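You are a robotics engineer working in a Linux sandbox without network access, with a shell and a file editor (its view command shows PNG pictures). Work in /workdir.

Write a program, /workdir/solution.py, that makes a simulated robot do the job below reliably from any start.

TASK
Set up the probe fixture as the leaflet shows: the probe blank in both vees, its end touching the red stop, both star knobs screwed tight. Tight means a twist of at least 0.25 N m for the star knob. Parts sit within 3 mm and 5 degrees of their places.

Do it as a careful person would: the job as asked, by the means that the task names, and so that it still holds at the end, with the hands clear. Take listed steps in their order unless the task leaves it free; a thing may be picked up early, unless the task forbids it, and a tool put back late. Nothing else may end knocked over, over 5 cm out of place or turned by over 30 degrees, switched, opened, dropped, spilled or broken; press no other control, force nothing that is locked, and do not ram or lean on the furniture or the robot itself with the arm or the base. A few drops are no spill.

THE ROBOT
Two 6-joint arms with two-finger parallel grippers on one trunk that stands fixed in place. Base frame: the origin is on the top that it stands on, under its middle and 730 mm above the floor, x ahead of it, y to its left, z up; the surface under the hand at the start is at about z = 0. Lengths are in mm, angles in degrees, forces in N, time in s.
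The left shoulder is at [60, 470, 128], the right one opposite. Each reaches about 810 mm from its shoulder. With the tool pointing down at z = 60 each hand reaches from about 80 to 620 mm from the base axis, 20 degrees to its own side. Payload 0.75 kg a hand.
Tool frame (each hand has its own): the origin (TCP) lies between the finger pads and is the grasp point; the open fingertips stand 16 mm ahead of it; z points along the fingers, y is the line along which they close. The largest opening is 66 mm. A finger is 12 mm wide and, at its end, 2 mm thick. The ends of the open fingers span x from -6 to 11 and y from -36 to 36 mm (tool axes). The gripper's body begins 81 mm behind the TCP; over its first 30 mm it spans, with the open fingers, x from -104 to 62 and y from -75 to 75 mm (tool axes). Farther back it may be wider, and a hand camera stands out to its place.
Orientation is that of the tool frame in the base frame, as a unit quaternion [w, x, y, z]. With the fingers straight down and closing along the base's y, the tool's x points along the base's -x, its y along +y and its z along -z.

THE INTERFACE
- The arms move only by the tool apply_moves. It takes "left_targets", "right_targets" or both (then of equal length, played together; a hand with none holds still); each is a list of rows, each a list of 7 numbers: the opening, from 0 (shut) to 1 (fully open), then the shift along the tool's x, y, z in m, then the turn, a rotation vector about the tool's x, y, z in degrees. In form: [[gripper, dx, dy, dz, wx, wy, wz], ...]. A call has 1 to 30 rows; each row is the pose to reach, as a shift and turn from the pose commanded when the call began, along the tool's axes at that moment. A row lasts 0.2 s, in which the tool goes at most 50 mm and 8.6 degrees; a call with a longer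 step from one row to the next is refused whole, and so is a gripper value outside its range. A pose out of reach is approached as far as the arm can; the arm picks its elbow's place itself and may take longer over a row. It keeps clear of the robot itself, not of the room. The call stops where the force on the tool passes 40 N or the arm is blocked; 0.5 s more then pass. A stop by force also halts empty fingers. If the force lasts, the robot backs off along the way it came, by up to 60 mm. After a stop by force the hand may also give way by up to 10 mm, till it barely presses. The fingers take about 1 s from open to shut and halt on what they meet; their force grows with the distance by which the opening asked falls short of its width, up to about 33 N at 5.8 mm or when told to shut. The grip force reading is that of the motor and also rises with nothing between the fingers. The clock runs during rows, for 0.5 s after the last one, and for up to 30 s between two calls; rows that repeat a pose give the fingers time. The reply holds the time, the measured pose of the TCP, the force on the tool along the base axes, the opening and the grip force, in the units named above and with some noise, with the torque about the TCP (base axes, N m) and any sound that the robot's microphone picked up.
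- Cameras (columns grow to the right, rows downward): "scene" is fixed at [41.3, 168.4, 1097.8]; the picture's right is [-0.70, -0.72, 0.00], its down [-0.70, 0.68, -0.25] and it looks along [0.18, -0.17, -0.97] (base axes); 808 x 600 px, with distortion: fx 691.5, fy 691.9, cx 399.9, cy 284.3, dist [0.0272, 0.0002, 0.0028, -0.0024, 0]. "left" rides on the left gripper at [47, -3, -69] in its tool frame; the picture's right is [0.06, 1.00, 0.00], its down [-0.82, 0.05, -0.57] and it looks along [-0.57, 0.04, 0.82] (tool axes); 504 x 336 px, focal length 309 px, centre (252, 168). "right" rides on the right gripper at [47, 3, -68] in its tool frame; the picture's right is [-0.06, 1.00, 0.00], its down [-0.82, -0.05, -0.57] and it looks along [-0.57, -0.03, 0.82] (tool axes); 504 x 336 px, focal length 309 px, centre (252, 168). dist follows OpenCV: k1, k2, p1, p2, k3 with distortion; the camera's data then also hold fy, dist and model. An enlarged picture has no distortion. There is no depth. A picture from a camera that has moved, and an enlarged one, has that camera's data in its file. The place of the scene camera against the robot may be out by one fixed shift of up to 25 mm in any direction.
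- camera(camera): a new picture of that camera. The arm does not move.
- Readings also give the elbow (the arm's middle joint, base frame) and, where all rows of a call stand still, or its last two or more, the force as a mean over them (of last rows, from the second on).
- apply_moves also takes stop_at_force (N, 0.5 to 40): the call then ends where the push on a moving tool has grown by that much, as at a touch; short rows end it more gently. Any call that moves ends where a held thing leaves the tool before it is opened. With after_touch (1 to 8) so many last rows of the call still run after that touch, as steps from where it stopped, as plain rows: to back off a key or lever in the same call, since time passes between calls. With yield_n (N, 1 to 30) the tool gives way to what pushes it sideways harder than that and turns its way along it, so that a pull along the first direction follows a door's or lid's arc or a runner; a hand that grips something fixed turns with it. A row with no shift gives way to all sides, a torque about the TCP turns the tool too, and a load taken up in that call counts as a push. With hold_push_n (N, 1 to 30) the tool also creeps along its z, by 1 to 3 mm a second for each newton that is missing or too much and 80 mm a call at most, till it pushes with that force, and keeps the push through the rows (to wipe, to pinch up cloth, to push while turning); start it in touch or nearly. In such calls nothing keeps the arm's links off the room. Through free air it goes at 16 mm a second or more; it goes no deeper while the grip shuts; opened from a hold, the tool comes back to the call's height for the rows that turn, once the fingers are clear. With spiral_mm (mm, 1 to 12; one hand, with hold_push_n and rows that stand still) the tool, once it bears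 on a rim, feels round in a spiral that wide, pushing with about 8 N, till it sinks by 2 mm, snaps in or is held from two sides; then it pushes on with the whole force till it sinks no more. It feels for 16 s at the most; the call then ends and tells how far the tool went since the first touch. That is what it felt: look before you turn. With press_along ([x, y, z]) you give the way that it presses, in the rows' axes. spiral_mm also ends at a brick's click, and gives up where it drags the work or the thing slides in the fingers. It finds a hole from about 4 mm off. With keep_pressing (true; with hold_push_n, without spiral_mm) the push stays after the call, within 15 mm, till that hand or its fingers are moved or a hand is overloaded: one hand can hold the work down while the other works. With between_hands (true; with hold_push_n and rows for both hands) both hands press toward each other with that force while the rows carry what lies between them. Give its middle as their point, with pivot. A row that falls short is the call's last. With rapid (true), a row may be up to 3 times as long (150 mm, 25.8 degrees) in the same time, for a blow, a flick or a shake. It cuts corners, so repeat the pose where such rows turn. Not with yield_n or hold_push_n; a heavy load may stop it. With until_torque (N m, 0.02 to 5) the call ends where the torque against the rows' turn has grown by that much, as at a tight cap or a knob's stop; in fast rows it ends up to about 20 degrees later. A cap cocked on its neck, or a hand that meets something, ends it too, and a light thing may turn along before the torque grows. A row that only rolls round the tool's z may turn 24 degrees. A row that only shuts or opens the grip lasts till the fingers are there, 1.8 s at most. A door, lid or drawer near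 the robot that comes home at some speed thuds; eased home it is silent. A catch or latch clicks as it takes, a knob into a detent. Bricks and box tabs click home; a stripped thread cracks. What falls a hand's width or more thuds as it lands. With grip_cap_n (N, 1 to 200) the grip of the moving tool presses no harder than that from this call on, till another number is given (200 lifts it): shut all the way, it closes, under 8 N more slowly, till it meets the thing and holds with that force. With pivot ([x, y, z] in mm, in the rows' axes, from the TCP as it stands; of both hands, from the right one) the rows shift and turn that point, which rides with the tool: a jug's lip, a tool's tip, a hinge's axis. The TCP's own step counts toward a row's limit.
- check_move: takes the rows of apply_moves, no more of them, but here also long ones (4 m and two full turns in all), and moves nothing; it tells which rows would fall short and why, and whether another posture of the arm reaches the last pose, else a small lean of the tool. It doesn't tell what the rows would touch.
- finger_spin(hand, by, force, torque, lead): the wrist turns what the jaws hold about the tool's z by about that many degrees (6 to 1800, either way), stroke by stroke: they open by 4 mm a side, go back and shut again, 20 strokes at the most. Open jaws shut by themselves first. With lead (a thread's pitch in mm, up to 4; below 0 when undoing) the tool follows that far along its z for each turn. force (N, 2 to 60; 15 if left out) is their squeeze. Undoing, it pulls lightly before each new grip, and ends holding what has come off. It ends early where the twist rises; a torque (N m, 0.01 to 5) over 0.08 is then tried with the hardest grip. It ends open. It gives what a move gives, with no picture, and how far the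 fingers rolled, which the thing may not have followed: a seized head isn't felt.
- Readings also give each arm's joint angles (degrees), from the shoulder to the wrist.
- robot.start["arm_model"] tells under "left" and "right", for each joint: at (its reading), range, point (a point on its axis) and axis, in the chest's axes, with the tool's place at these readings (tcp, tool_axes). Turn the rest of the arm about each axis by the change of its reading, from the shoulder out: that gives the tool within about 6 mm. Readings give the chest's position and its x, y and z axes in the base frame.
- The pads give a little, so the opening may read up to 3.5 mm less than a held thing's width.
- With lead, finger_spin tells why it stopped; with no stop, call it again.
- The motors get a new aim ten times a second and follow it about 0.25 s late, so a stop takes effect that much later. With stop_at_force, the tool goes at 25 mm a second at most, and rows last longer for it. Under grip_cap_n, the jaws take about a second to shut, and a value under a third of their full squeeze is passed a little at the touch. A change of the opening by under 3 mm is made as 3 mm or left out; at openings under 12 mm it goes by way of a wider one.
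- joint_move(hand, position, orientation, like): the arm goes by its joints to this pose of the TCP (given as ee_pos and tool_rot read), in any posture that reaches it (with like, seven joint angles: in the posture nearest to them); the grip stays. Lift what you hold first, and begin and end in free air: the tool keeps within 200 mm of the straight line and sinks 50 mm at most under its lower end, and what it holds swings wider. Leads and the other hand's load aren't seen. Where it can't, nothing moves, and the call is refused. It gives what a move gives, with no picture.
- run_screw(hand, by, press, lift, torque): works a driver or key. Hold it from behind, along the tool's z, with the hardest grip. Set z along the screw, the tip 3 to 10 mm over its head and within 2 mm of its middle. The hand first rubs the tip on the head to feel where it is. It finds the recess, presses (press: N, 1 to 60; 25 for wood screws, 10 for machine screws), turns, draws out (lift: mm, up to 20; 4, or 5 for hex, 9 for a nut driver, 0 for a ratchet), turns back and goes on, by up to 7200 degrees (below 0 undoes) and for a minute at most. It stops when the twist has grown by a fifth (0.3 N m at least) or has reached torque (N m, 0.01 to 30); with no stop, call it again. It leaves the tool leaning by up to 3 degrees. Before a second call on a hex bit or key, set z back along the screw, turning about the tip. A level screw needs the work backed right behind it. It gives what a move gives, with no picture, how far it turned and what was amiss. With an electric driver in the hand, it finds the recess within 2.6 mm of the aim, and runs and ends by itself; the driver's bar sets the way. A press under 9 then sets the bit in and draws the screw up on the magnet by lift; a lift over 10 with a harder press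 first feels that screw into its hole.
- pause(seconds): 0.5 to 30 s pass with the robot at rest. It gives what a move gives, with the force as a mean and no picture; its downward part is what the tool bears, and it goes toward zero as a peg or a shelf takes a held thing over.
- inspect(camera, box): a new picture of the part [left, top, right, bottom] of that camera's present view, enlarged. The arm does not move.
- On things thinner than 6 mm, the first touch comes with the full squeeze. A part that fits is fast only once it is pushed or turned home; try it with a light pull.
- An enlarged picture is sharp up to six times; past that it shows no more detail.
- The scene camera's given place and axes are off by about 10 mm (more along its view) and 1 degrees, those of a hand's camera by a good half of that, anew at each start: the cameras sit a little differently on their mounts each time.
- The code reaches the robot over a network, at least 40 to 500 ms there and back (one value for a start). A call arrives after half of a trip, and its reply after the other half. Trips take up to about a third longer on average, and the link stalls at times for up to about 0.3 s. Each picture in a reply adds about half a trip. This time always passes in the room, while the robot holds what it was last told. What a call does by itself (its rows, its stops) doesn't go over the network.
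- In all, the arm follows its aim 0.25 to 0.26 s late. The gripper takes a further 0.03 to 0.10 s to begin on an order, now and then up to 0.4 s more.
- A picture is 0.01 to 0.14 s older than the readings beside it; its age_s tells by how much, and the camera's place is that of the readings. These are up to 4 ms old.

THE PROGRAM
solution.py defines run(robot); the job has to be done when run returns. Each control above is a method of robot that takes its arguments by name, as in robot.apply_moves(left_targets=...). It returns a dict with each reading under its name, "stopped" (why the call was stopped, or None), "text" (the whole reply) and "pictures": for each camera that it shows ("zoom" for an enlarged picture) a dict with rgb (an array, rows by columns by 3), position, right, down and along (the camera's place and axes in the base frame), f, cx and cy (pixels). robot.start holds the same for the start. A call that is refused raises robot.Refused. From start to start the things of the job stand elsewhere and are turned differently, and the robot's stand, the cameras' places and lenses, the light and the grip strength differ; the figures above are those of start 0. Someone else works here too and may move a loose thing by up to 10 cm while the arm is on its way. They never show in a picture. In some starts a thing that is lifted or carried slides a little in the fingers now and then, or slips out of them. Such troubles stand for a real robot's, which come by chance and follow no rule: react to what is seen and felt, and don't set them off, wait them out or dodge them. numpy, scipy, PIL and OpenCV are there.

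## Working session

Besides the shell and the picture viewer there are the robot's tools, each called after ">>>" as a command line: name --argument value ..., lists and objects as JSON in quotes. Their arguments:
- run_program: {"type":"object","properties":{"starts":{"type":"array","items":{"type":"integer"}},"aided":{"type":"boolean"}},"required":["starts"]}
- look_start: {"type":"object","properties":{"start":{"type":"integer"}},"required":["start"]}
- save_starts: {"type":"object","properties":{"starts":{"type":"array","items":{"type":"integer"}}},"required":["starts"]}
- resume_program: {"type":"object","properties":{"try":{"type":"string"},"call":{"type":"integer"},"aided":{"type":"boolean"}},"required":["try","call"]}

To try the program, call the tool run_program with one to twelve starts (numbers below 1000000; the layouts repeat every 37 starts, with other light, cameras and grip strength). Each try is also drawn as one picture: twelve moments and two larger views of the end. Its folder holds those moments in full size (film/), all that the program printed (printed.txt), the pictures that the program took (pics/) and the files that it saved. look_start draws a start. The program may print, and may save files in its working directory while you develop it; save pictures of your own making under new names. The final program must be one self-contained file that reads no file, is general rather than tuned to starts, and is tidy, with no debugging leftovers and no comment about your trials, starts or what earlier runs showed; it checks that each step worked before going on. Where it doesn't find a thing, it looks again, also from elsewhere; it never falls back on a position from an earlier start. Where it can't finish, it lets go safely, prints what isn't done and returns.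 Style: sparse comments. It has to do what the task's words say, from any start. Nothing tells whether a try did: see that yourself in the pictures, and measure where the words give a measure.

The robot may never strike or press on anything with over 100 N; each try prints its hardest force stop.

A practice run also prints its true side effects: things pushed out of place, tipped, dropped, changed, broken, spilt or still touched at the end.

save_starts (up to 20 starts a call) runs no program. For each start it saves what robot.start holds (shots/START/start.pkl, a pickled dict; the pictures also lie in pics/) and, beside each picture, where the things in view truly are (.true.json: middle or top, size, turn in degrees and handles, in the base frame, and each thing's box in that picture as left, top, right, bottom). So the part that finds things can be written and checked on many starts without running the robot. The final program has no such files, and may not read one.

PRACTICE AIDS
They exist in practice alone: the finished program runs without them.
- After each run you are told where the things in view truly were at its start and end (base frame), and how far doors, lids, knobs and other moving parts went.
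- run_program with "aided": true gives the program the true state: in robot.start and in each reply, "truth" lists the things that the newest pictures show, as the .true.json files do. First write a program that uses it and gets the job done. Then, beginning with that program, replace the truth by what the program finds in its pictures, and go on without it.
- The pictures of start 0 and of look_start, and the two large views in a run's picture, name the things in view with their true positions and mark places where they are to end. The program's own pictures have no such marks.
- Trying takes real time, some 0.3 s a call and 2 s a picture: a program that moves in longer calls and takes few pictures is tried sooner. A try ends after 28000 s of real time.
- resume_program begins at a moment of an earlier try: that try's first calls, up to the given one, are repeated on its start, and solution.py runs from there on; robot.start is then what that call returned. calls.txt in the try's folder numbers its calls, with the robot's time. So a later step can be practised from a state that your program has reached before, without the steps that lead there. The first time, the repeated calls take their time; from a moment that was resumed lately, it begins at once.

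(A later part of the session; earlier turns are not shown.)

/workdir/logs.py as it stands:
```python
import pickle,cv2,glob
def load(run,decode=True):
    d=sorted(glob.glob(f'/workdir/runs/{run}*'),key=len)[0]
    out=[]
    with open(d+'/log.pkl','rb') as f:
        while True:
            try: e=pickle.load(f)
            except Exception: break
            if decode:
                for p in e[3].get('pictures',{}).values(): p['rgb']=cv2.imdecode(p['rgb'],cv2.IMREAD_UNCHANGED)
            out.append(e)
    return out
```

```bash
cd /workdir && cat src/b_sight.py src/dev.py src/state.py replay.py ev_gauge.py
```

```text
LIGHT = np.log(np.arange(256, dtype=np.float32) + 6)
LENS, GRAIN, CANNY = 309.0, 1.5, 35
FINGER_EDGES = [((16.4, 19.5, -24), (8.5, 1.7, 15.5), 3), ((8.4, 1.2, 16), (8.4, 0.3, 16), 0.5),
                ((7.7, 0, 16), (-0.9, 0, 16), 1.5), ((-1.6, 0, 15.5), (-17.8, 4.5, -29), 3)]
FINGER_SHADE = [(x, y, z) for x0, x1, y0, y1, z in ((-2, 9, -0.4, 2, 16.5), (-11.5, 14.3, 2.1, 14, -10), (-22, 20.5, 5, 28, -40), (-36, 38, 6, 64, -62))
                for x in (x0, x1) for y in (y0, y1)]


def ramp(x, lo, hi):
    return np.clip((x - lo) / (hi - lo), 0, 1)


def tones(rgb):
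    """Log brightness, redness and blueness."""
    c = LIGHT[rgb]
    return np.stack([c.mean(-1), c[..., 0] - c[..., 1], c[..., 2] - c[..., 1]], -1)


def remap(image, uv, how=cv2.INTER_LINEAR, outside=None):
    flat = np.asarray(uv, np.float32).reshape(-1, 2)
    grid = np.concatenate([flat, np.zeros((-len(flat) % 512 or 512, 2), np.float32)]).reshape(-1, 512, 2)
    border = cv2.BORDER_REPLICATE if outside is None else cv2.BORDER_CONSTANT
    out = cv2.remap(image, grid, None, how, borderMode=border, borderValue=outside or 0)
    return out.reshape(-1, *image.shape[2:])[:len(flat)].reshape(np.shape(uv)[:-1] + image.shape[2:])


def contrast(d):
    """Size of colour differences, with hue weighted over brightness."""
    return np.sqrt(d.mean(-1) ** 2 + 4 * (d[..., 0] - d[..., 1]) ** 2 + 2 * (d[..., 2] - d[..., 1]) ** 2)


def lens_frame(picture):
    axes = np.array([picture["right"], picture["down"], picture["along"]]).T
    return frame(Rotation.from_matrix(axes).as_matrix(), picture["position"])


class View:
    """A hand camera's picture, with its pose as the arm's calibration gives it."""

    def __init__(self, rig, picture, width):
        self.rig, self.width = rig, width
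        self.rgb = cv2.GaussianBlur(np.ascontiguousarray(picture["rgb"][..., :3]), (3, 3), 0.6)
        self.f, self.centre = picture["f"], np.array([picture["cx"], picture["cy"]]) - 0.5
        self.lens, self.gaps, self.plain = lens_frame(picture), None, None
        rows = self.rgb[:self.rgb.shape[0] // 6 * 6].reshape(-1, 6, *self.rgb.shape[1:])[:, :3].mean(1)
        self.grain = np.median(contrast(rows[:, 2::3] - rows[:, :-2:3]))
        self.n = _R and _R.n  #D
        self.refresh()

    @property
    def q(self):
        return self.rig.joints_at(self.lens)

    def refresh(self):
        self.set_pose(self.rig.camera_pose(self.q))
        self.hidden = np.zeros(self.rgb.shape[:2], np.uint8)
        for side in (-1, 1):
            c = apply(inv(self.rig.mount), finger_points(FINGER_SHADE, self.width, side))
            uv = c[:, :2] / np.maximum(c[:, 2:], 3) * self.f + self.centre
            self.hide(uv[:12])
            self.hide(uv[8:])

    def hide(self, uv):
        cv2.fillConvexPoly(self.hidden, cv2.convexHull(np.round(uv).astype(np.int32)), 1)

    def set_pose(self, T):
        self.T, self.eye = T, T[:3, 3]

    def project(self, X):
        c = (X - self.eye) @ self.T[:3, :3]
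        return c[..., :2] / np.maximum(c[..., 2:], 1) * self.f + self.centre

    def scale(self, point):
        """Pixels to the millimetre at a point."""
        return self.f / max((point - self.eye) @ self.T[:3, 2], 1)

    def clear(self, uv):
        return remap(self.hidden, uv, cv2.INTER_NEAREST, 1) == 0

    def tones(self, uv):
        return tones(remap(self.rgb, uv)) - self.rig.mat

    def normals(self, X, tangent):
        """Image points, and image normals that point to the tangent's right as the camera sees it."""
        uv = self.project(X)
        d = self.project(X + 0.1 * tangent) - uv
        d /= np.linalg.norm(d, axis=-1, keepdims=True) + 1e-9
        return uv, np.stack([-d[..., 1], d[..., 0]], -1)

    def slopes(self, X, normal, about):
        """How far each point moves along its image normal for a turn (degrees) about a point and for a shift."""
        c = (X - self.eye) @ self.T[:3, :3]
        g = np.column_stack([normal, -(normal * c[:, :2]).sum(1) / c[:, 2]]) * (self.f / c[:, 2:]) @ self.T[:3, :3].T
        return np.hstack([np.radians(np.cross(X - about, g)), g])

    def edge_gaps(self):
        """For eight directions of the normal, each pixel's distance to such an edge, in eighths of a pixel."""
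        if self.gaps is None:
            c = np.log(self.rgb.astype(np.float32) + 20)
            t = np.stack([c.mean(-1), 2 * (c[..., 0] - c[..., 1]), 1.4 * (c[..., 2] - c[..., 1])], -1)
            gx, gy = (cv2.Sobel(t, cv2.CV_32F, *d, scale=0.25) for d in ((1, 0), (0, 1)))
            xx, yy, xy = (gx * gx).sum(-1), (gy * gy).sum(-1), (gx * gy).sum(-1)
            size, way = np.sqrt(np.hypot(xx - yy, 2 * xy)), np.arctan2(2 * xy, xx - yy) / 2
            size = 1000 * np.maximum(size - GRAIN * self.grain * np.exp(-t[..., 0]), 0)
            edge = cv2.Canny((size * np.cos(way)).astype(np.int16), (size * np.sin(way)).astype(np.int16), CANNY, 2 * CANNY, L2gradient=True) > 0
            edge &= self.hidden == 0
            along = [edge & (np.cos(2 * way - k * np.pi / 4) > 0.68) for k in range(8)]
            self.gaps = np.array([8 * np.minimum(cv2.distanceTransform(np.uint8(~e), cv2.DIST_L2, 3), 31.9) for e in along], np.uint8)
        return self.gaps

    def profiles(self, uv, normal, offsets):
        line = uv[:, None] + normal[:, None] * offsets[:, None]
        along = np.stack([normal[:, 1], -normal[:, 0]], -1)[:, None]
        rgb = remap(self.rgb, np.stack([line - 1.3 * along, line, line + 1.3 * along])).astype(np.float32).mean(0)
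        return rgb, self.clear(line)

    def find_edges(self, uv, normal, reach, rise=None, masked=True):
        """Offset along the normal and strength of the best edge; rise weights the change of tones if its sense is known."""
        step = max(0.5, reach / 12)
        k = max(1, round(1 / step))
        n = int(reach / step) + k + 1
        offsets = np.arange(-n, n + 1) * step
        rgb, clear = self.profiles(uv, normal, offsets)
        if not masked:
            clear = np.ones_like(clear)
        d = rgb[:, 2 * k:] - rgb[:, :-2 * k]
        d *= np.maximum(1 - GRAIN * self.grain / (contrast(d) + 1e-6), 0)[..., None] / (ndimage.uniform_filter1d(rgb, 6 * k + 1, 1)[:, k:-k] + 14)
        e = contrast(d)
        if rise is not None:
            signed = (np.stack([d.mean(-1), d[..., 0] - d[..., 1], d[..., 2] - d[..., 1]], -1) * rise[:, None]).sum(-1)
            e = np.where(np.abs(rise).sum(1)[:, None] > 0, np.maximum(signed, 0), e)
        offsets = offsets[k:-k]
        a, b, c = e[:, :-2], e[:, 1:-1], e[:, 2:]
        peaks = (b >= a) & (b > c) & clear[:, :-2 * k - 2] & clear[:, 2 * k + 2:]
        j = (peaks * np.sqrt(np.minimum(b, 0.6)) * np.exp(-(offsets[1:-1] / reach) ** 2)).argmax(1)
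        i = np.arange(len(j))
        a, b, c = a[i, j], b[i, j], c[i, j]
        found = peaks[i, j]
        return offsets[j + 1] + found * step / 2 * (a - c) / np.minimum(a - 2 * b + c, -1e-6), b * found


def is_mat(t):
    return ramp(t[..., 1], 0.16, 0.07) * ramp(t[..., 2], 0.32, 0.2)


def is_wood(t):
    return ramp(t[..., 1], 0.22, 0.34) * ramp(t[..., 1], 1.0, 0.8) * ramp(t[..., 2], -0.06, -0.18)


def is_grey(t):
    return ramp(t[..., 1], 0.07, 0.16) * ramp(t[..., 1], 0.6, 0.45) * ramp(t[..., 2], -0.18, -0.06) * ramp(t[..., 2], 0.5, 0.35)


def is_steel(t):
    return ramp(t[..., 1], 0.06, 0.12) * ramp(t[..., 1], 0.42, 0.3) * ramp(t[..., 2], -0.12, -0.02) * ramp(t[..., 2], 0.38, 0.28) * ramp(t[..., 0], 3.7, 4.2)


def is_polished(t):
    return is_steel(t) * (0.3 + 0.7 * ramp(t[..., 0], 4.25, 4.8))


def is_black(t):
    return np.maximum(ramp(t[..., 0], 4.1, 3.6), is_steel(t) * ramp(t[..., 0], 5.0, 4.5)) * ramp(t[..., 1], 0.8, 0.6)


def is_red(t):
    return ramp(t[..., 1], 0.55, 0.85)


def is_brass(t):
    return ramp(t[..., 2] + t[..., 1] / 2, -0.14, -0.3) * ramp(t[..., 0], 3.5, 4.0)


def is_blue(t):
    return ramp(t[..., 2] - t[..., 1], 0.12, 0.3)


def is_paper(t):
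    return ramp(t[..., 0], 4.7, 5.0) * is_grey(t)


def segment(a, b, spacing):
    a, b = np.asarray(a, float), np.asarray(b, float)
    n = max(2, round(np.linalg.norm(b - a) / spacing))
    return a + (b - a) * ((np.arange(n) + 0.5) / n)[:, None], np.tile(unit(b - a), (n, 1))


def circle(centre, radius, n):
    a = (np.arange(n) + 0.5) * 2 * np.pi / n
    out = np.column_stack([np.cos(a), np.sin(a), np.zeros(n)])
    return centre + radius * out, np.cross(UP, out)


def joined(pieces):
    return tuple(np.concatenate(column) for column in zip(*pieces))


def finger_points(points, width, side):
    return (np.asarray(points, float) + [0, width / 2, 0]) * [1, side, 1]


def finger_outline(width):
    pieces = []
    for side in (-1, 1):
        for a, b, spacing in FINGER_EDGES:
            X, t = segment(*finger_points([a, b], width, side), spacing)
            pieces.append((X, t * side))
    return joined(pieces)
import pickle as _pk, sys as _sys
np.set_printoptions(suppress=True,linewidth=250,precision=2)
_R=None
class Rec:
    def __init__(s, robot):
        global _R; _R=s
        s.r=robot; s.start=robot.start; s.Refused=robot.Refused; s.n=0; s.t=0; s.truth={}; s.mis=[]
        s.f=open('log.pkl','wb'); s.txt=open('log.txt','w'); s.put('start',{},robot.start)
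    def put(s,name,kw,r):
        s.t=r.get('time_s',s.t)
        for t in r.get('truth',[]): s.truth[t['name'],tuple(t['centre'])]=(s.n,t)
        d={k:v for k,v in r.items() if k not in('pictures','truth')}
        d['true']=[(t['name'],t['centre'],t.get('tilt'),t.get('yaw')) for t in r.get('truth',[])] if r.get('pictures') else []
        d['pictures']={c:{a:(cv2.imencode('.png',b)[1] if a=='rgb' else b) for a,b in p.items()} for c,p in r.get('pictures',{}).items()}
        _pk.dump((s.n,name,kw,d),s.f); s.f.flush()
        if r.get('sound') or 'sound' in r.get('text',''): log('SOUND',[l for l in r['text'].split('\n') if 'sound' in l])
    def __getattr__(s,name):
        def call(**kw):
            s.n+=1
            r=getattr(s.r,name)(**kw); s.put(name,kw,r); return r
        return call
def note(name,**kw):
    if _R: _pk.dump((_R.n,'note:'+name,kw,{}),_R.f)
def log(*a):
    if not _R: return print(*a)
    print('%d|%.0f'%(_R.n,_R.t),*a,file=_R.txt,flush=True)
    if a[0]=='MISHAP': _R.mis.append('%d %s'%(_R.n,str(a[1])[:60]))
def note_fit(kind,T,views,terrain,prior):
    import zlib
    note('fit',where=_sys._getframe(1).f_code.co_name,kind=kind.name,T=T,prior=prior,
         views=[dict(n=v.n,T=v.T,mat=v.rig.mat,hidden=zlib.compress(np.packbits(v.hidden).tobytes(),1)) for v in views],
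         height=zlib.compress(terrain.height.tobytes(),1),floor=zlib.compress(terrain.floor.tobytes(),1))
def truth_gap(scene,part):
    pl=[t for n,t in _R.truth.values() if t['name']=='tooling plate'] if _R else []
    if not pl: return ''
    G=scene.plate.T@inv(frame(rot([0,0,pl[-1]['yaw']]),[*pl[-1]['centre'][:2],0]))
    d=[np.linalg.norm(apply(G,t['centre'])-part.centre) for n,t in _R.truth.values() if part.kind.name.split()[-1] in t['name']]
    return 'T%.0f'%min(d or [999])
def finish():
    import resource
    print('t %.0f cpu %.0f MB %d'%(_R.t,time.process_time(),resource.getrusage(0).ru_maxrss/1024),_R.mis[:6])
import pickle as _pk, gzip as _gz
def _named():
    t={k:v for k,v in globals().items() if isinstance(v,(Kind,Shape)) and k.isupper()}
    for k,v in list(t.items()):
        if isinstance(v,Kind): t[k+'.shape']=v.shape
    for k,v in FURNISHINGS.items():
        for i,(s,T) in enumerate(v): t['F%s%d'%(k,i)]=s
    t.update({k:v for k,v in globals().items() if isinstance(v,type) and k in 'Job Scene Arm Rig Chain Friction Calibration Landmark Part Load View Terrain'.split() or k.startswith('is_')})
    return t
def save_state(job,path,extra=None):
    ids={id(v):k for k,v in _named().items()}; ids[id(job.arms[0].robot)]='robot'
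    class P(_pk.Pickler):
        def persistent_id(s,o):
            if isinstance(o,np.ndarray) and o.ndim>1 and o.shape[-2:]==(336,504) and o.ndim==3: return 'none'
            if isinstance(o,np.ndarray) and o.shape[:2]==(336,504) and id(o) not in keep: return 'blank%d'%o.ndim
            return ids.get(id(o))
    keep={id(a) for p in job.parts for v in p.views for a in (v.rgb,v.hidden)}
    with _gz.open(path,'wb',1) as f: P(f).dump((job,extra))
def load_state(path,robot):
    t=_named(); t.update(robot=robot,none=None,blank2=np.zeros((336,504),np.uint8),blank3=np.zeros((336,504,3),np.uint8))
    class U(_pk.Unpickler):
        def persistent_load(s,k): return t[k]
    with _gz.open(path,'rb') as f: return U(f).load()
"""replay a run's own program on its log; dumps states at gauges/engage and checkpoints of the job"""
import sys,os,pickle,zlib,inspect,glob
from logs import load
RUN=sys.argv[1]
d=sorted(glob.glob(f'/workdir/runs/{RUN}*'),key=len)[0]
L=[e for e in load(RUN,False) if not e[1].startswith('note')]
os.makedirs('/workdir/tmp/rp'+RUN,exist_ok=True); os.chdir('/workdir/tmp/rp'+RUN)
exec(open(d+'/solution.py').read())
exec(open('/workdir/src/state.py').read())
def dec(r):
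    r=dict(r); r['pictures']={c:dict(p,rgb=cv2.imdecode(p['rgb'],-1)) for c,p in r['pictures'].items()}; return r
class Fake:
    class Refused(Exception): pass
    def __init__(s): s.start=dec(L[0][3]); s.i=0
    def __getattr__(s,name):
        def call(**kw):
            if s.i+1>=len(L): sys.exit()
            if L[s.i+1][0]!=_R.n: raise s.Refused('replayed refusal')
            s.i+=1; assert L[s.i][1]==name,(s.i,name,L[s.i][1]); return dec(L[s.i][3])
        return call
out=open(d+'/trace.pkl','wb')
JOB=[]
_ji=Job.__init__
def ji(s,r): JOB.append(s); _ji(s,r)
Job.__init__=ji
def note(name,**kw):
    job=JOB[0]
    if job.plate is None: return
    stack=[f.function for f in inspect.stack(0)]
    arm=job.busy
    if arm is None: return
    rec=dict(n=_R.n,name=name,stack=stack[1:8],plate=job.plate.T,side=arm.side,q=arm.q,pose=arm.pose,cam=arm.rig.camera_pose(arm.q),mount=arm.rig.mount,errors=arm.rig.errors,
             load=arm.held and (arm.held.kind.name,arm.held.T),width=arm.width)
    f=inspect.currentframe()
    while f:
        if f.f_code.co_name in('engage','insert') and 'goal' in f.f_locals: rec['goal']=f.f_locals['goal']
        if f.f_code.co_name=='engage': rec['k']=f.f_locals.get('k'); rec['offset']=f.f_locals.get('offset')
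        f=f.f_back
    if name=='fit': rec['where']=kw['where']; rec['T']=kw['T']; rec['kind']=kw['kind']
    pickle.dump(rec,out); out.flush()
Rec.put=lambda s,name,kw,r: None
_p=Job.persist
def persist(s,tries,step,*det):
    if step.__name__=='tighten' or step.__name__=='install' and det[0] in (STRAP,KNOB): save_state(s,f'{d}/state{_R.n}.pkl',det)
    return _p(s,tries,step,*det)
Job.persist=persist
run(Fake())
from tr import *
import time
rows=pickle.load(open('/workdir/tmp/gauges.pkl','rb'))
def tilt_err(kind,pose,T,x):
    a=angle_between((pose@T)[:3,2],UP); b=x[2]
    if kind is BLANK: a=abs(90-a)
    if kind in(PIN,VEE,WASHER): a,b=min(a,180-a),min(b,180-b)
    return a-b
out=[]
for r,t,x in rows:
    kind,(v,),terr=opened(r); shape=kind.shape; T0=r['prior']; pose=t['pose']
    if kind is BLANK: continue
    t0=time.process_time()
    cover=lambda eye,X: terr.hides(apply(pose,eye),apply(pose,X))
    search=Search(kind,[v]); slides=np.array([(x,0,z) for x in range(-6,7) for z in range(-8,9,2)])
    P=[fit_pose(shape,T0,[v],(2,1.2,.8,.5),information(0.7, 1.5, 0.7, 1.2, 0.4, 1.2),cover)]
    for a in range(-28,29,4):
        tr=np.array([shifted(nudged(T0,np.r_[0,a,0,0,0,0],FINGERTIP-4*UP),d) for d in slides])
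        m=search.merit(*search.as_guesses(tr),1.2)-.01*np.linalg.norm(slides,axis=1)
        P.append(fit_pose(shape,tr[m.argmax()],[v],(1.5,1,.6),information(0.7, 3, 0.7, 2, 0.4, 2),cover))
    S=np.array([support(shape,T,[v],cover)[0] for T in P])
    ang=np.array([rotvec(T[:3,:3]@T0[:3,:3].T)[1] for T in P]); mv=np.array([np.linalg.norm(apply(T@inv(T0),FINGERTIP-4*UP)-FINGERTIP+4*UP) for T in P])
    e=np.array([tilt_err(kind,pose,T,x) for T in P])
    out.append((r['run'][9:],t['n'],kind.name,S,ang,mv,e,tilt_err(kind,pose,r['T'],x)))
print(time.process_time()/len(out))
pickle.dump(out,open('/workdir/tmp/gauge_out.pkl','wb'))
```

```bash
cd /workdir && for s in 0 9 16 22; do echo == $s; grep -n -E "tighten|spin|seated star|MISHAP|Stopped" runs/015_start$s/log.txt | tail -32 | cut -c1-200; cat runs/015_start$s/printed.txt | tail -3 | cut -c1-300; done
```

```text
== 0
232:530|1054 MISHAP the heel post would not go in
271:614|1228 MISHAP the probe blank is no longer where it was
365:815|1605   seated star knob [ 0.05 -0.2   0.32] tilt 0.2 [0.9  0.81 0.85 0.89 0.5  0.9 ]
366:815|1605 tighten right 0.00 [74.95 38.18 58.79 -0.44 82.9   1.01]
371:827|1694   spin 274.0 5 None crept -10.4 w 65.9 [ 75.06  38.21  57.48  -0.55  84.79 150.48]
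372:833|1703   seated star knob [-0.05  0.1   7.37] tilt 0.4 [0.9  0.91 0.61 0.92 0.57 0.21]
373:833|1703 tighten right 0.00 [74.96 38.25 58.8  -0.44 82.83  1.05]
378:843|1786   spin 247.0 5 None crept -7.8 w 65.9 [ 74.71  39.01  56.67  -0.14  85.12 175.27]
379:849|1796   seated star knob [0.03 0.02 6.61] tilt 0.1 [0.9  0.9  0.89 0.88 0.62 0.25]
380:849|1796 tighten right 0.00 [74.95 38.26 58.92 -0.44 82.69  1.06]
384:858|1876   spin 434.0 8 None crept -2.4 w 65.9 [ 74.89  39.3   56.93  -0.28  84.98 146.94]
385:859|1943   spin 412.0 4 None crept -2.3 w 65.9 [ 74.87  38.86  58.02  -0.08  83.53 150.02]
386:860|2022   spin 361.0 6 None crept 11.8 w 65.5 [ 74.57  40.11  58.74   0.49  82.69 148.4 ]
387:866|2032   seated star knob [-0.22 -0.01  2.61] tilt 0.3 [0.92 0.92 0.91 0.88 0.67 0.77]
388:866|2032 tighten right 0.00 [74.97 38.36 59.53 -0.44 81.99  1.12]
392:875|2122   spin 271.0 5 the grip shut on nothing crept -14.0 w 0.0 [ 75.02  39.45  55.19  -0.68  86.06 156.56]
393:881|2133   seated star knob [-0.26  0.03  1.6 ] tilt 0.3 [0.9  0.75 0.83 0.9  0.51 0.44]
394:881|2133 tighten right 0.00 [74.97 38.4  59.65 -0.44 81.83  1.16]
399:891|2220   spin 153.0 5 None crept 39.8 w 65.9 [ 74.4   40.29  64.5    1.34  74.69 168.51]
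400:897|2230   seated star knob [-0.01 -0.18  1.14] tilt 0.1 [0.87 0.8  0.75 0.87 0.8  0.8 ]
401:897|2230 tighten right 0.00 [74.94 38.39 59.75 -0.44 81.74  1.16]
405:906|2309   spin 219.0 5 the twist at the wrist rose to the torqu crept -5.7 w 65.9 [75.03 39.09 57.49 -0.78 84.18 51.46]
406:912|2319   seated star knob [-0.2   0.07  0.58] tilt 0.4 [0.89 0.88 0.73 0.89 0.47 0.42]
Stopped: the step did not work. Not done: star knob 1 of 2, star knob 2 of 2.
t 2326 cpu 180 MB 235 ['530 the heel post would not go in', '614 the probe blank is no longer where it was']
== 9
178:440|764 MISHAP the heel post is no longer where it was
296:695|1179   seated star knob [-0.26  0.18  0.99] tilt 0.9 [0.82 0.78 0.72 0.83 0.72 0.82]
297:695|1179 tighten left 0.00 [-58.35  21.97  86.     2.62  70.72   2.82]
301:707|1259   spin 870.0 6 None crept 3.1 w 65.9 [-58.23  22.3   86.64   2.38  69.37 155.88]
302:708|1324   spin 900.0 6 None crept 7.2 w 58.3 [-58.13  22.92  87.12   2.61  68.31 153.24]
303:714|1332   seated star knob [-0.27  0.34  2.  ] tilt 0.1 [0.85 0.77 0.84 0.77 0.82 0.39]
304:714|1332 tighten left 0.00 [-58.33  22.3   86.81   2.62  69.57   2.87]
308:723|1388   spin 431.0 5 the twist at the wrist rose to the torqu crept -2.8 w 65.9 [-58.26  22.86  85.39   2.75  71.13  45.24]
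309:724|1402   spin 0.0 2 the twist at the wrist rose to the torqu crept -2.9 w 58.3 [-58.21  22.84  85.39   2.71  71.15  49.98]
310:730|1410   seated star knob [-0.42  0.31 -0.01] tilt 0.2 [0.92 0.91 0.65 0.91 0.89 0.91]
324:761|1469   seated star knob [0.11 0.07 0.28] tilt 1.0 [0.74 0.73 0.61 0.45 0.71 0.74]
325:761|1469 tighten left 0.00 [-68.54  10.17 103.76   2.6   64.84   2.85]
329:773|1556   spin 900.0 7 None crept -1.3 w 58.3 [-68.61  10.23 103.94   2.85  64.14  -1.26]
330:774|1621   spin 900.0 7 None crept -3.2 w 58.3 [-68.48  10.43 103.9    2.61  63.86  -5.43]
331:775|1661   spin 415.0 5 the twist at the wrist rose to the torqu crept -2.3 w 58.3 [-68.58  10.41 104.45   2.74  63.05  15.03]
332:776|1674   spin 0.0 2 the twist at the wrist rose to the torqu crept -2.2 w 58.3 [-68.57  10.42 104.44   2.71  63.09  19.59]
333:782|1682   seated star knob [ 0.06  0.35 -0.04] tilt 0.2 [0.93 0.92 0.8  0.53 0.49 0.49]
The probe fixture is set up.
t 1689 cpu 170 MB 238 ['440 the heel post is no longer where it was']
== 16
435:1064|1904   seated star knob [-0.04 -0.12  4.39] tilt 0.5 [0.91 0.9  0.89 0.66 0.87 0.43]
436:1064|1904 tighten right 0.00 [50.81 33.03 67.71  0.8  77.18 -2.56]
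441:1074|1989   spin 661.0 5 None crept 11.7 w 65.8 [ 50.02  31.96  71.56   2.    73.46 144.37]
442:1080|1996   seated star knob [-0.12  0.14  2.64] tilt 0.2 [0.93 0.91 0.9  0.79 0.83 0.59]
443:1080|1996 tighten right 0.00 [50.83 33.11 67.91  0.8  76.9  -2.57]
447:1089|2071   spin 511.0 8 None crept -2.5 w 59.0 [ 50.89  33.91  66.18   0.52  78.68 145.74]
448:1090|2110   spin 136.0 3 the twist at the wrist rose to the torqu crept -0.2 w 66.0 [50.75 34.36 65.94  0.52 78.67 76.67]
449:1091|2124   spin 7.0 2 the twist at the wrist rose to the torqu crept 0.2 w 59.3 [50.81 34.52 65.76  0.25 78.96 93.83]
450:1097|2131   seated star knob [-0.2   0.11  0.47] tilt 0.3 [0.92 0.84 0.81 0.91 0.48 0.84]
463:1125|2171   seated star knob [-0.13  0.28  0.28] tilt 0.8 [0.84 0.79 0.8  0.54 0.49 0.84]
464:1125|2171 tighten left 0.00 [-55.15  42.57  49.5    2.03  87.42  -2.47]
469:1138|2257   spin 451.0 5 None crept 2.0 w 66.0 [-55.14  42.8   50.43   2.21  86.04 157.61]
470:1139|2320   spin 710.0 5 None crept -6.9 w 66.0 [-55.11  43.    48.84   1.86  87.93 144.97]
471:1145|2327   seated star knob [ 0.   -0.02  2.91] tilt 0.4 [0.85 0.85 0.82 0.8  0.73 0.27]
472:1145|2327 tighten left 0.00 [-55.16  42.67  50.29   2.03  86.53  -2.51]
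477:1155|2398   spin 274.0 4 None crept -8.7 w 65.8 [-55.    44.17  46.9    1.91  89.55 172.77]
478:1161|2406   seated star knob [0.16 0.01 2.43] tilt 0.4 [0.91 0.87 0.79 0.49 0.53 0.33]
479:1161|2406 tighten left 0.00 [-55.14  42.69  50.34   2.03  86.46  -2.53]
483:1170|2480   spin 152.0 5 the twist at the wrist rose to the torqu crept 21.2 w 65.8 [-55.05  42.43  55.44   2.2   80.04 -19.5 ]
484:1176|2488   seated star knob [-0.01 -0.16  1.98] tilt 0.7 [0.9  0.88 0.8  0.49 0.53 0.87]
485:1176|2488 tighten left 0.00 [-55.15  42.72  50.37   2.03  86.4   -2.52]
489:1185|2572   spin 214.0 5 None crept -2.1 w 66.0 [-55.2   44.97  46.3    2.34  90.18 171.45]
490:1186|2634   spin 281.0 6 None crept 6.6 w 59.3 [-55.22  45.13  47.86   2.39  88.66 147.53]
491:1192|2641   seated star knob [-0.16  0.04 -0.31] tilt 0.3 [0.8  0.77 0.67 0.7  0.48 0.39]
492:1192|2641 tighten left 0.00 [-55.17  42.69  50.86   2.03  85.94  -2.5 ]
496:1201|2670   spin 104.0 3 the twist at the wrist rose to the torqu crept 4.7 w 58.0 [-54.39  44.94  47.96   2.23  85.95 140.99]
497:1202|2685   spin 0.0 0 the grip shut on nothing crept 10.0 w 0.0 [-52.73  44.94  49.01   3.6   84.5  109.49]
498:1208|2693   seated star knob [-0.21  0.19 -0.12] tilt 0.4 [0.7  0.61 0.61 0.45 0.4  0.61]
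499:1208|2693 tighten left 0.00 [-55.16  42.67  50.87   2.03  85.96  -2.48]
504:1218|2720   spin 42.0 2 the twist at the wrist rose to the torqu crept 1.5 w 59.5 [-55.11  42.9   51.99   2.13  84.73  25.37]
505:1219|2734   spin 18.0 2 the twist at the wrist rose to the torqu crept -3.5 w 59.3 [-55.25  43.25  50.39   2.43  86.18  47.66]
506:1225|2741   seated star knob [ 0.06  0.22 -0.04] tilt 0.2 [0.88 0.85 0.66 0.56 0.47 0.85]
The probe fixture is set up.
t 2746 cpu 281 MB 235 ['234 the dowel pin is no longer where it was', '250 the dowel pin is no longer where it was', '276 the dowel pin is no longer where it was', '304 the fingers did not close on the dowel pin as they should', '349 the fingers did not close on the dowel pin as they should', '366 t
== 22
397:901|1626   seated star knob [-0.14  0.07  2.56] tilt 0.2 [0.85 0.81 0.78 0.76 0.73 0.58]
398:901|1626 tighten right 0.00 [48.11 38.83 57.47 -0.5  84.13  1.49]
402:910|1700   spin 304.0 4 None crept -12.2 w 65.7 [ 48.45  40.11  53.31  -1.65  88.64 165.43]
403:916|1708   seated star knob [-0.05 -0.15  1.29] tilt 0.1 [0.87 0.81 0.79 0.87 0.49 0.78]
404:916|1708 tighten right 0.00 [48.09 38.84 57.69 -0.5  83.89  1.48]
408:925|1789   spin 425.0 9 the twist at the wrist rose to the torqu crept -10.8 w 58.0 [ 48.01  39.14  55.62  -0.48  86.55 161.62]
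409:931|1797   seated star knob [-0.01 -0.13 -0.12] tilt 0.1 [0.87 0.86 0.65 0.58 0.49 0.58]
410:931|1797 tighten right 0.00 [48.09 38.9  57.86 -0.5  83.67  1.47]
414:940|1820   spin 7.0 2 the twist at the wrist rose to the torqu crept 0.7 w 59.3 [48.09 39.28 57.64 -0.58 83.45 16.83]
415:941|1833   spin 0.0 2 the twist at the wrist rose to the torqu crept 0.9 w 58.2 [48.14 39.28 57.68 -0.85 83.64 22.22]
416:947|1841   seated star knob [-0.23  0.05  0.12] tilt 0.7 [0.89 0.84 0.8  0.5  0.51 0.51]
431:978|1884   seated star knob [-0.24 -0.53  0.4 ] tilt 0.5 [0.84 0.78 0.77 0.51 0.47 0.84]
432:978|1884 tighten left 0.00 [-52.98  44.44  46.34  -3.48  89.12   0.66]
436:990|1972   spin 153.0 5 None crept 19.1 w 66.0 [-53.21  44.68  49.84  -3.52  85.03 147.03]
437:996|1980   seated star knob [-0.08  0.12  7.17] tilt 0.4 [0.91 0.91 0.91 0.91 0.75 0.21]
438:996|1980 tighten left 0.00 [-52.91  44.31  46.75  -3.48  88.84   0.66]
442:1005|2052   spin 421.0 5 None crept 0.8 w 66.0 [-53.38  44.02  47.92  -2.81  88.63 149.66]
443:1006|2118   spin 62.0 3 None crept 11.7 w 66.0 [-53.87  44.4   49.32  -2.06  86.43 175.29]
444:1012|2126   seated star knob [0.09 0.   5.7 ] tilt 0.3 [0.9  0.9  0.58 0.51 0.46 0.21]
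445:1012|2126 tighten left 0.00 [-52.91  44.39  46.9   -3.48  88.62   0.69]
449:1021|2198   spin 405.0 8 None crept -12.8 w 59.2 [-53.    45.41  42.8   -3.7   92.49 149.48]
450:1027|2206   seated star knob [-0.11 -0.16  4.29] tilt 0.4 [0.91 0.91 0.7  0.5  0.91 0.32]
451:1027|2206 tighten left 0.00 [-52.94  44.4   47.14  -3.48  88.36   0.71]
456:1037|2290   spin 192.0 5 None crept 24.6 w 65.7 [-53.8   45.45  49.68  -2.02  85.32 146.88]
457:1043|2297   seated star knob [-0.    0.15  3.59] tilt 0.3 [0.93 0.92 0.71 0.56 0.93 0.29]
458:1043|2297 tighten left 0.00 [-52.91  44.36  47.34  -3.48  88.19   0.73]
462:1052|2382   spin 576.0 6 None crept 7.5 w 66.0 [-53.48  44.73  48.42  -2.4   87.76 148.31]
463:1058|2390   seated star knob [-0.15 -0.17  1.07] tilt 0.5 [0.84 0.84 0.79 0.79 0.8  0.8 ]
464:1058|2390 tighten left 0.00 [-52.94  44.42  47.72  -3.48  87.76   0.77]
469:1068|2468   spin 209.0 5 None crept 1.2 w 66.0 [-53.98  44.74  48.02  -2.31  87.13 175.32]
470:1069|2524   spin 41.0 3 the arm has no room for the strokes crept -4.2 w 38.6 [-53.68  45.06  46.45  -1.73  89.23 175.28]
471:1075|2532   seated star knob [ 0.05 -0.05  0.96] tilt 0.5 [0.89 0.88 0.86 0.86 0.76 0.86]
Stopped: the step did not work. Not done: star knob 2 of 2.
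t 2538 cpu 213 MB 237 ['162 the dowel pin is no longer where it was']
```

```bash
cd /workdir && cat ed.py && python - <<'E'
import pickle
from logs import load
L=load('015_start10',False)
print(L[0][3]['arm_model']['left']['range'])
for e in L:
    if e[1]=='finger_spin': print(e[3]['text'][:1500]); break
E
grep -n -E "SHORT|MISHAP" runs/015_start10/log.txt | head -12 | cut -c1-420
```

```text
def sub(f,a,b,n=1):
    f='/workdir/src/'+f; s=open(f).read(); assert s.count(a)>=1,(f,a); assert n==0 or s.count(a)==1,('many',f,a); open(f,'w').write(s.replace(a,b))
[[-175.0, 175.0], [-104.0, 70.0], [0.0, 0.0], [2.0, 178.0], [-175.0, 175.0], [-105.0, 126.0], [-175.0, 175.0]]
time_s: 1626.4
left_ee_pos: [310.5, 437.1, 222.5]
left_tool_rot: [-0.011, -0.033, 0.999, 0.02]
left_ft_force: [-0.8, -0.1, 1.0]
left_mean force: [0.1, 0.12, -0.04]
left_ft_torque: [-0.02, 0.03, 0.0]
left_width: 66.0
left_gripper_force: 0.1
left_joint angles: [9.1, -19.0, 0.0, 110.8, -2.0, 89.9, 12.8]
left_elbow: [19.1, 476.9, 431.0]
right_ee_pos: [295.3, 39.7, 78.9]
right_tool_rot: [0.009, 0.818, 0.575, 0.002]
right_ft_force: [-2.7, -4.2, 0.3]
right_mean force: [-2.52, -4.7, -0.47]
right_ft_torque: [0.03, -0.03, 0.02]
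right_width: 66.0
right_gripper_force: 0.0
right_joint angles: [65.6, 47.9, 0.0, 43.3, -1.0, 89.0, 175.4]
right_elbow: [169.1, -231.1, 284.9]
chest position: [0.1, -0.0, 128.0]
chest axes: [[1.0, 0.0, 0.0], [0.0, 1.0, 0.0], [0.0, 0.0, 1.0]]
fingers rolled: 332.0
strokes: 5
371:839|1859 SHORT ['right hand out of reach, approached as far as the arm can: row 1 (row 1: joint 6 at its end (1 is at the shoulder); short by 16.0 mm and 2.0 degrees)'] [ 65.47  47.24  52.25  -1.12  78.9  176.7 ] [0.4, 2.1, 1.2]
373:840|1859 MISHAP the right arm fell short
374:841|1860 SHORT ['right hand out of reach, approached as far as the arm can: row 1 (row 1: joint 6 at its end (1 is at the shoulder); short by 17.0 mm and 2.0 degrees)'] [ 65.5   47.2   52.4   -1.12  78.79 176.73] [-0.2, 2.8, 1.4]
377:843|1863 SHORT ['right hand out of reach, approached as far as the arm can: row 1 (row 1: joint 6 at its end (1 is at the shoulder); short by 17.0 mm and 2.0 degrees)'] [ 65.26  47.25  52.28  -1.38  78.88 176.7 ] [1.7, 1.6, 2.0]
379:846|1866 SHORT ['right hand out of reach, approached as far as the arm can: row 1 (row 1: joint 6 at its end (1 is at the shoulder); short by 16.0 mm and 2.0 degrees)'] [ 65.47  47.2   52.38  -1.38  78.83 176.66] [0.7, 1.9, 0.9]
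381:847|1866 MISHAP the right arm fell short
382:848|1867 SHORT ['right hand out of reach, approached as far as the arm can: row 1 (row 1: joint 6 at its end (1 is at the shoulder); short by 16.0 mm and 2.0 degrees)'] [ 65.48  47.19  52.4   -1.38  78.82 176.67] [1.6, 1.6, 1.0]
385:850|1869 SHORT ['right hand out of reach, approached as far as the arm can: row 1 (row 1: joint 6 at its end (1 is at the shoulder); short by 16.0 mm and 2.0 degrees)'] [ 65.48  47.19  52.4   -1.38  78.82 176.67] [0.6, 2.0, 1.3]
387:853|1871 SHORT ['right hand out of reach, approached as far as the arm can: row 1 (row 1: joint 6 at its end (1 is at the shoulder); short by 16.0 mm and 2.0 degrees)'] [ 65.49  47.18  52.42  -1.38  78.81 176.68] [1.6, 0.7, 2.1]
389:854|1871 MISHAP the right arm fell short
390:855|1873 SHORT ['right hand out of reach, approached as far as the arm can: row 1 (row 1: joint 6 at its end (1 is at the shoulder); short by 17.0 mm and 2.0 degrees)'] [ 65.49  47.18  52.42  -1.38  78.81 176.68] [-0.3, 1.3, 1.0]
392:858|1876 SHORT ['right hand out of reach, approached as far as the arm can: row 1 (row 1: joint 6 at its end (1 is at the shoulder); short by 16.0 mm and 2.0 degrees)'] [ 65.5   47.14  52.49  -1.38  78.78 176.68] [0.6, 0.8, 1.1]
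```

```bash
cd /workdir && sed -n 85,150p runs/015_start34/log.txt | cut -c1-220
```

```text
239|449   down 0 5 [ 0.56 -0.86  1.44] [0.1, -0.7, 0.5]
240|450   down 0 -1 [ 0.85 -0.82  3.15] [1.0, -2.2, 1.3]
242|453   down 2.5 -1 [ 0.97 -0.83  4.65] [1.7, -2.5, 1.7]
244|456   down -2.5 5 [ 1.01 -0.95  0.74] [1.6, -2.4, 0.9]
245|458   down -2.5 -1 [ 1.27 -1.25  2.35] [3.8, -5.3, 1.1]
250|466   seated vee block [ 0.04 -0.48  0.15] tilt 0.2 [0.74 0.73 0.61 0.17 0.12 0.74]
254|474 examine vee block [352.61 233.91  18.98] moved [-0.26  0.51  0.16] tilt 18 score 0.79 T1
256|481 examine vee block [352.61 233.97  18.89] moved [-0.25  0.57  0.08] tilt 18 score 0.76 T1
256|481 plan vee block left cost 0.2 tilts 8 10  [281.26  22.66  22.  ]
259|485   near 40 [ 0.01 -0.09  0.07] share 0.59
262|489   near 14 [ 0.02 -0.04  0.05] share 0.80
264|493   at grasp [ 0.26  0.46 -0.08] opening 42
265|494   shut w 27.8 off -0.7 [-0.12  0.    0.05]
267|497   gauge 0 [0.87 0.87 0.3  0.41] [-0.45  0.05  0.59] [-0.06  0.05 -0.07] w 27.8
270|501   plate agreement 0.72
271|501   gauge 0 [0.84 0.84 0.34 0.39] [ 0.06  0.   -0.08] [ 0.06  0.02 -0.03] w 27.8
273|506   over [-0.4   0.14 -0.58]
274|507   in 0 [ 0.75 -0.1  -0.04] [0.6, -1.1, -0.1]
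275|509   down 0 5 [0.69 0.03 0.57] [1.0, -0.8, 0.2]
276|510   down 0 -1 [ 0.89 -0.36  0.95] [-0.5, 0.3, 6.5]
281|521   seated vee block [-0.37  0.41  0.55] tilt 0.2 [0.8  0.8  0.44 0.14 0.19 0.8 ]
286|533 examine height setter [ 567.06 -374.37   11.61] moved [ 0.43  0.31 -0.31] tilt 90 score 0.61 T2
288|540 examine height setter [ 567.2  -374.35   11.55] moved [ 0.57  0.33 -0.38] tilt 90 score 0.67 T2
288|540 plan height setter right cost 9.8 tilts 0 0 relay [138.84  88.84  12.  ]
291|548   near 40 [ 0.02 -0.   -0.03] share 0.61
294|552   near 14 [ 0.01  0.06 -0.04] share 0.57
296|556   at grasp [-0.19  0.27  1.05] opening 38
297|558   shut w 22.6 off -0.3 [-0.02  0.   -0.06]
299|560   gauge 0 [0.67 0.25 0.32 0.25] [-0.48 -0.11  0.33] [ 0.   -1.47 -0.02] w 22.6
303|570   gauge 0 [0.66 0.64 0.38 0.31] [-0.12  0.02 -0.11] [ 0.01 -0.45  0.06] w 22.6
306|576   set down 0.9523102067997545 [-2.2, -7.9, -1.0]
307|577   set down [0.33 0.84 1.11] [0.9, 5.4, 9.0]
314|596 examine height setter [143.66 110.03  22.86] moved [-7.67  8.19 11.7 ] tilt 48 score 0.00 T13
324|622 SHORT ['left hand out of reach, approached as far as the arm can: row 3 (row 3: joint 5 at its end (1 is at the shoulder); short by 8.0 mm and 4.0 degrees)'] [-73.82  35.89  40.44  -6.11 125.35 146.16] [-2.1, 7.2
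326|624 spot height setter [99. 27. 12.] t90 s0.62 T2; [102.  37.  20.] t154 s0.23 T15;
331|640 examine height setter [98.91 27.59 12.34] moved [0.37 0.28 0.45] tilt 90 score 0.63 T2
334|650 examine height setter [98.53 27.62 11.95] moved [-0.01  0.32  0.06] tilt 90 score 0.56 T2
334|650 MISHAP no way was found to bring the height setter to its place
339|666 examine height setter [111.02  40.91  18.84] moved [ 8.57  3.66 -1.62] tilt 14 score 0.16 T21
342|676 examine height setter [113.84  29.64  14.19] moved [11.39 -7.61 -6.27] tilt 36 score 0.12 T17
347|689 examine height setter [98.86 27.56 12.27] moved [ 0.33 -0.06  0.32] tilt 90 score 0.64 T2
350|700 examine height setter [98.57 27.54 12.01] moved [ 0.04 -0.08  0.06] tilt 90 score 0.62 T2
350|700 MISHAP no way was found to bring the height setter to its place
356|717 examine height setter [98.72 27.58 11.97] moved [ 0.14  0.04 -0.05] tilt 90 score 0.65 T2
359|727 examine height setter [98.48 27.63 11.77] moved [-0.09  0.09 -0.25] tilt 90 score 0.60 T2
359|727 MISHAP no way was found to bring the height setter to its place
365|745 examine height setter [98.95 27.76 12.24] moved [0.47 0.13 0.47] tilt 90 score 0.65 T2
368|755 examine height setter [98.64 27.84 12.04] moved [0.16 0.21 0.27] tilt 90 score 0.58 T2
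368|755 MISHAP no way was found to bring the height setter to its place
374|772 examine height setter [98.77 27.49 11.92] moved [ 0.13 -0.35 -0.12] tilt 90 score 0.67 T2
377|782 examine height setter [98.57 27.58 11.95] moved [-0.07 -0.26 -0.08] tilt 90 score 0.60 T2
377|782 MISHAP no way was found to bring the height setter to its place
383|800 examine height setter [98.81 27.74 12.19] moved [0.24 0.16 0.24] tilt 90 score 0.65 T2
386|810 examine height setter [98.54 27.79 11.93] moved [-0.03  0.21 -0.02] tilt 90 score 0.63 T2
386|810 MISHAP no way was found to bring the height setter to its place
392|829 examine height setter [98.87 27.7  12.21] moved [ 0.33 -0.09  0.28] tilt 90 score 0.65 T2
395|839 examine height setter [98.58 27.76 11.95] moved [ 0.04 -0.03  0.02] tilt 90 score 0.63 T2
395|839 MISHAP no way was found to bring the height setter to its place
401|856 examine height setter [98.93 27.61 12.04] moved [ 0.35 -0.15  0.09] tilt 90 score 0.67 T2
404|866 examine height setter [98.68 27.65 11.83] moved [ 0.1  -0.11 -0.12] tilt 90 score 0.60 T2
404|866 MISHAP no way was found to bring the height setter to its place
410|882 examine height setter [99.03 27.58 12.16] moved [ 0.35 -0.07  0.33] tilt 90 score 0.62 T2
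413|892 examine height setter [98.8  27.72 11.98] moved [0.12 0.07 0.15] tilt 90 score 0.58 T2
413|892 MISHAP no way was found to bring the height setter to its place
419|908 examine height setter [98.69 27.47 12.03] moved [-0.1  -0.25  0.05] tilt 90 score 0.67 T2
422|917 examine height setter [98.49 27.52 11.88] moved [-0.31 -0.2  -0.1 ] tilt 90 score 0.64 T2
```

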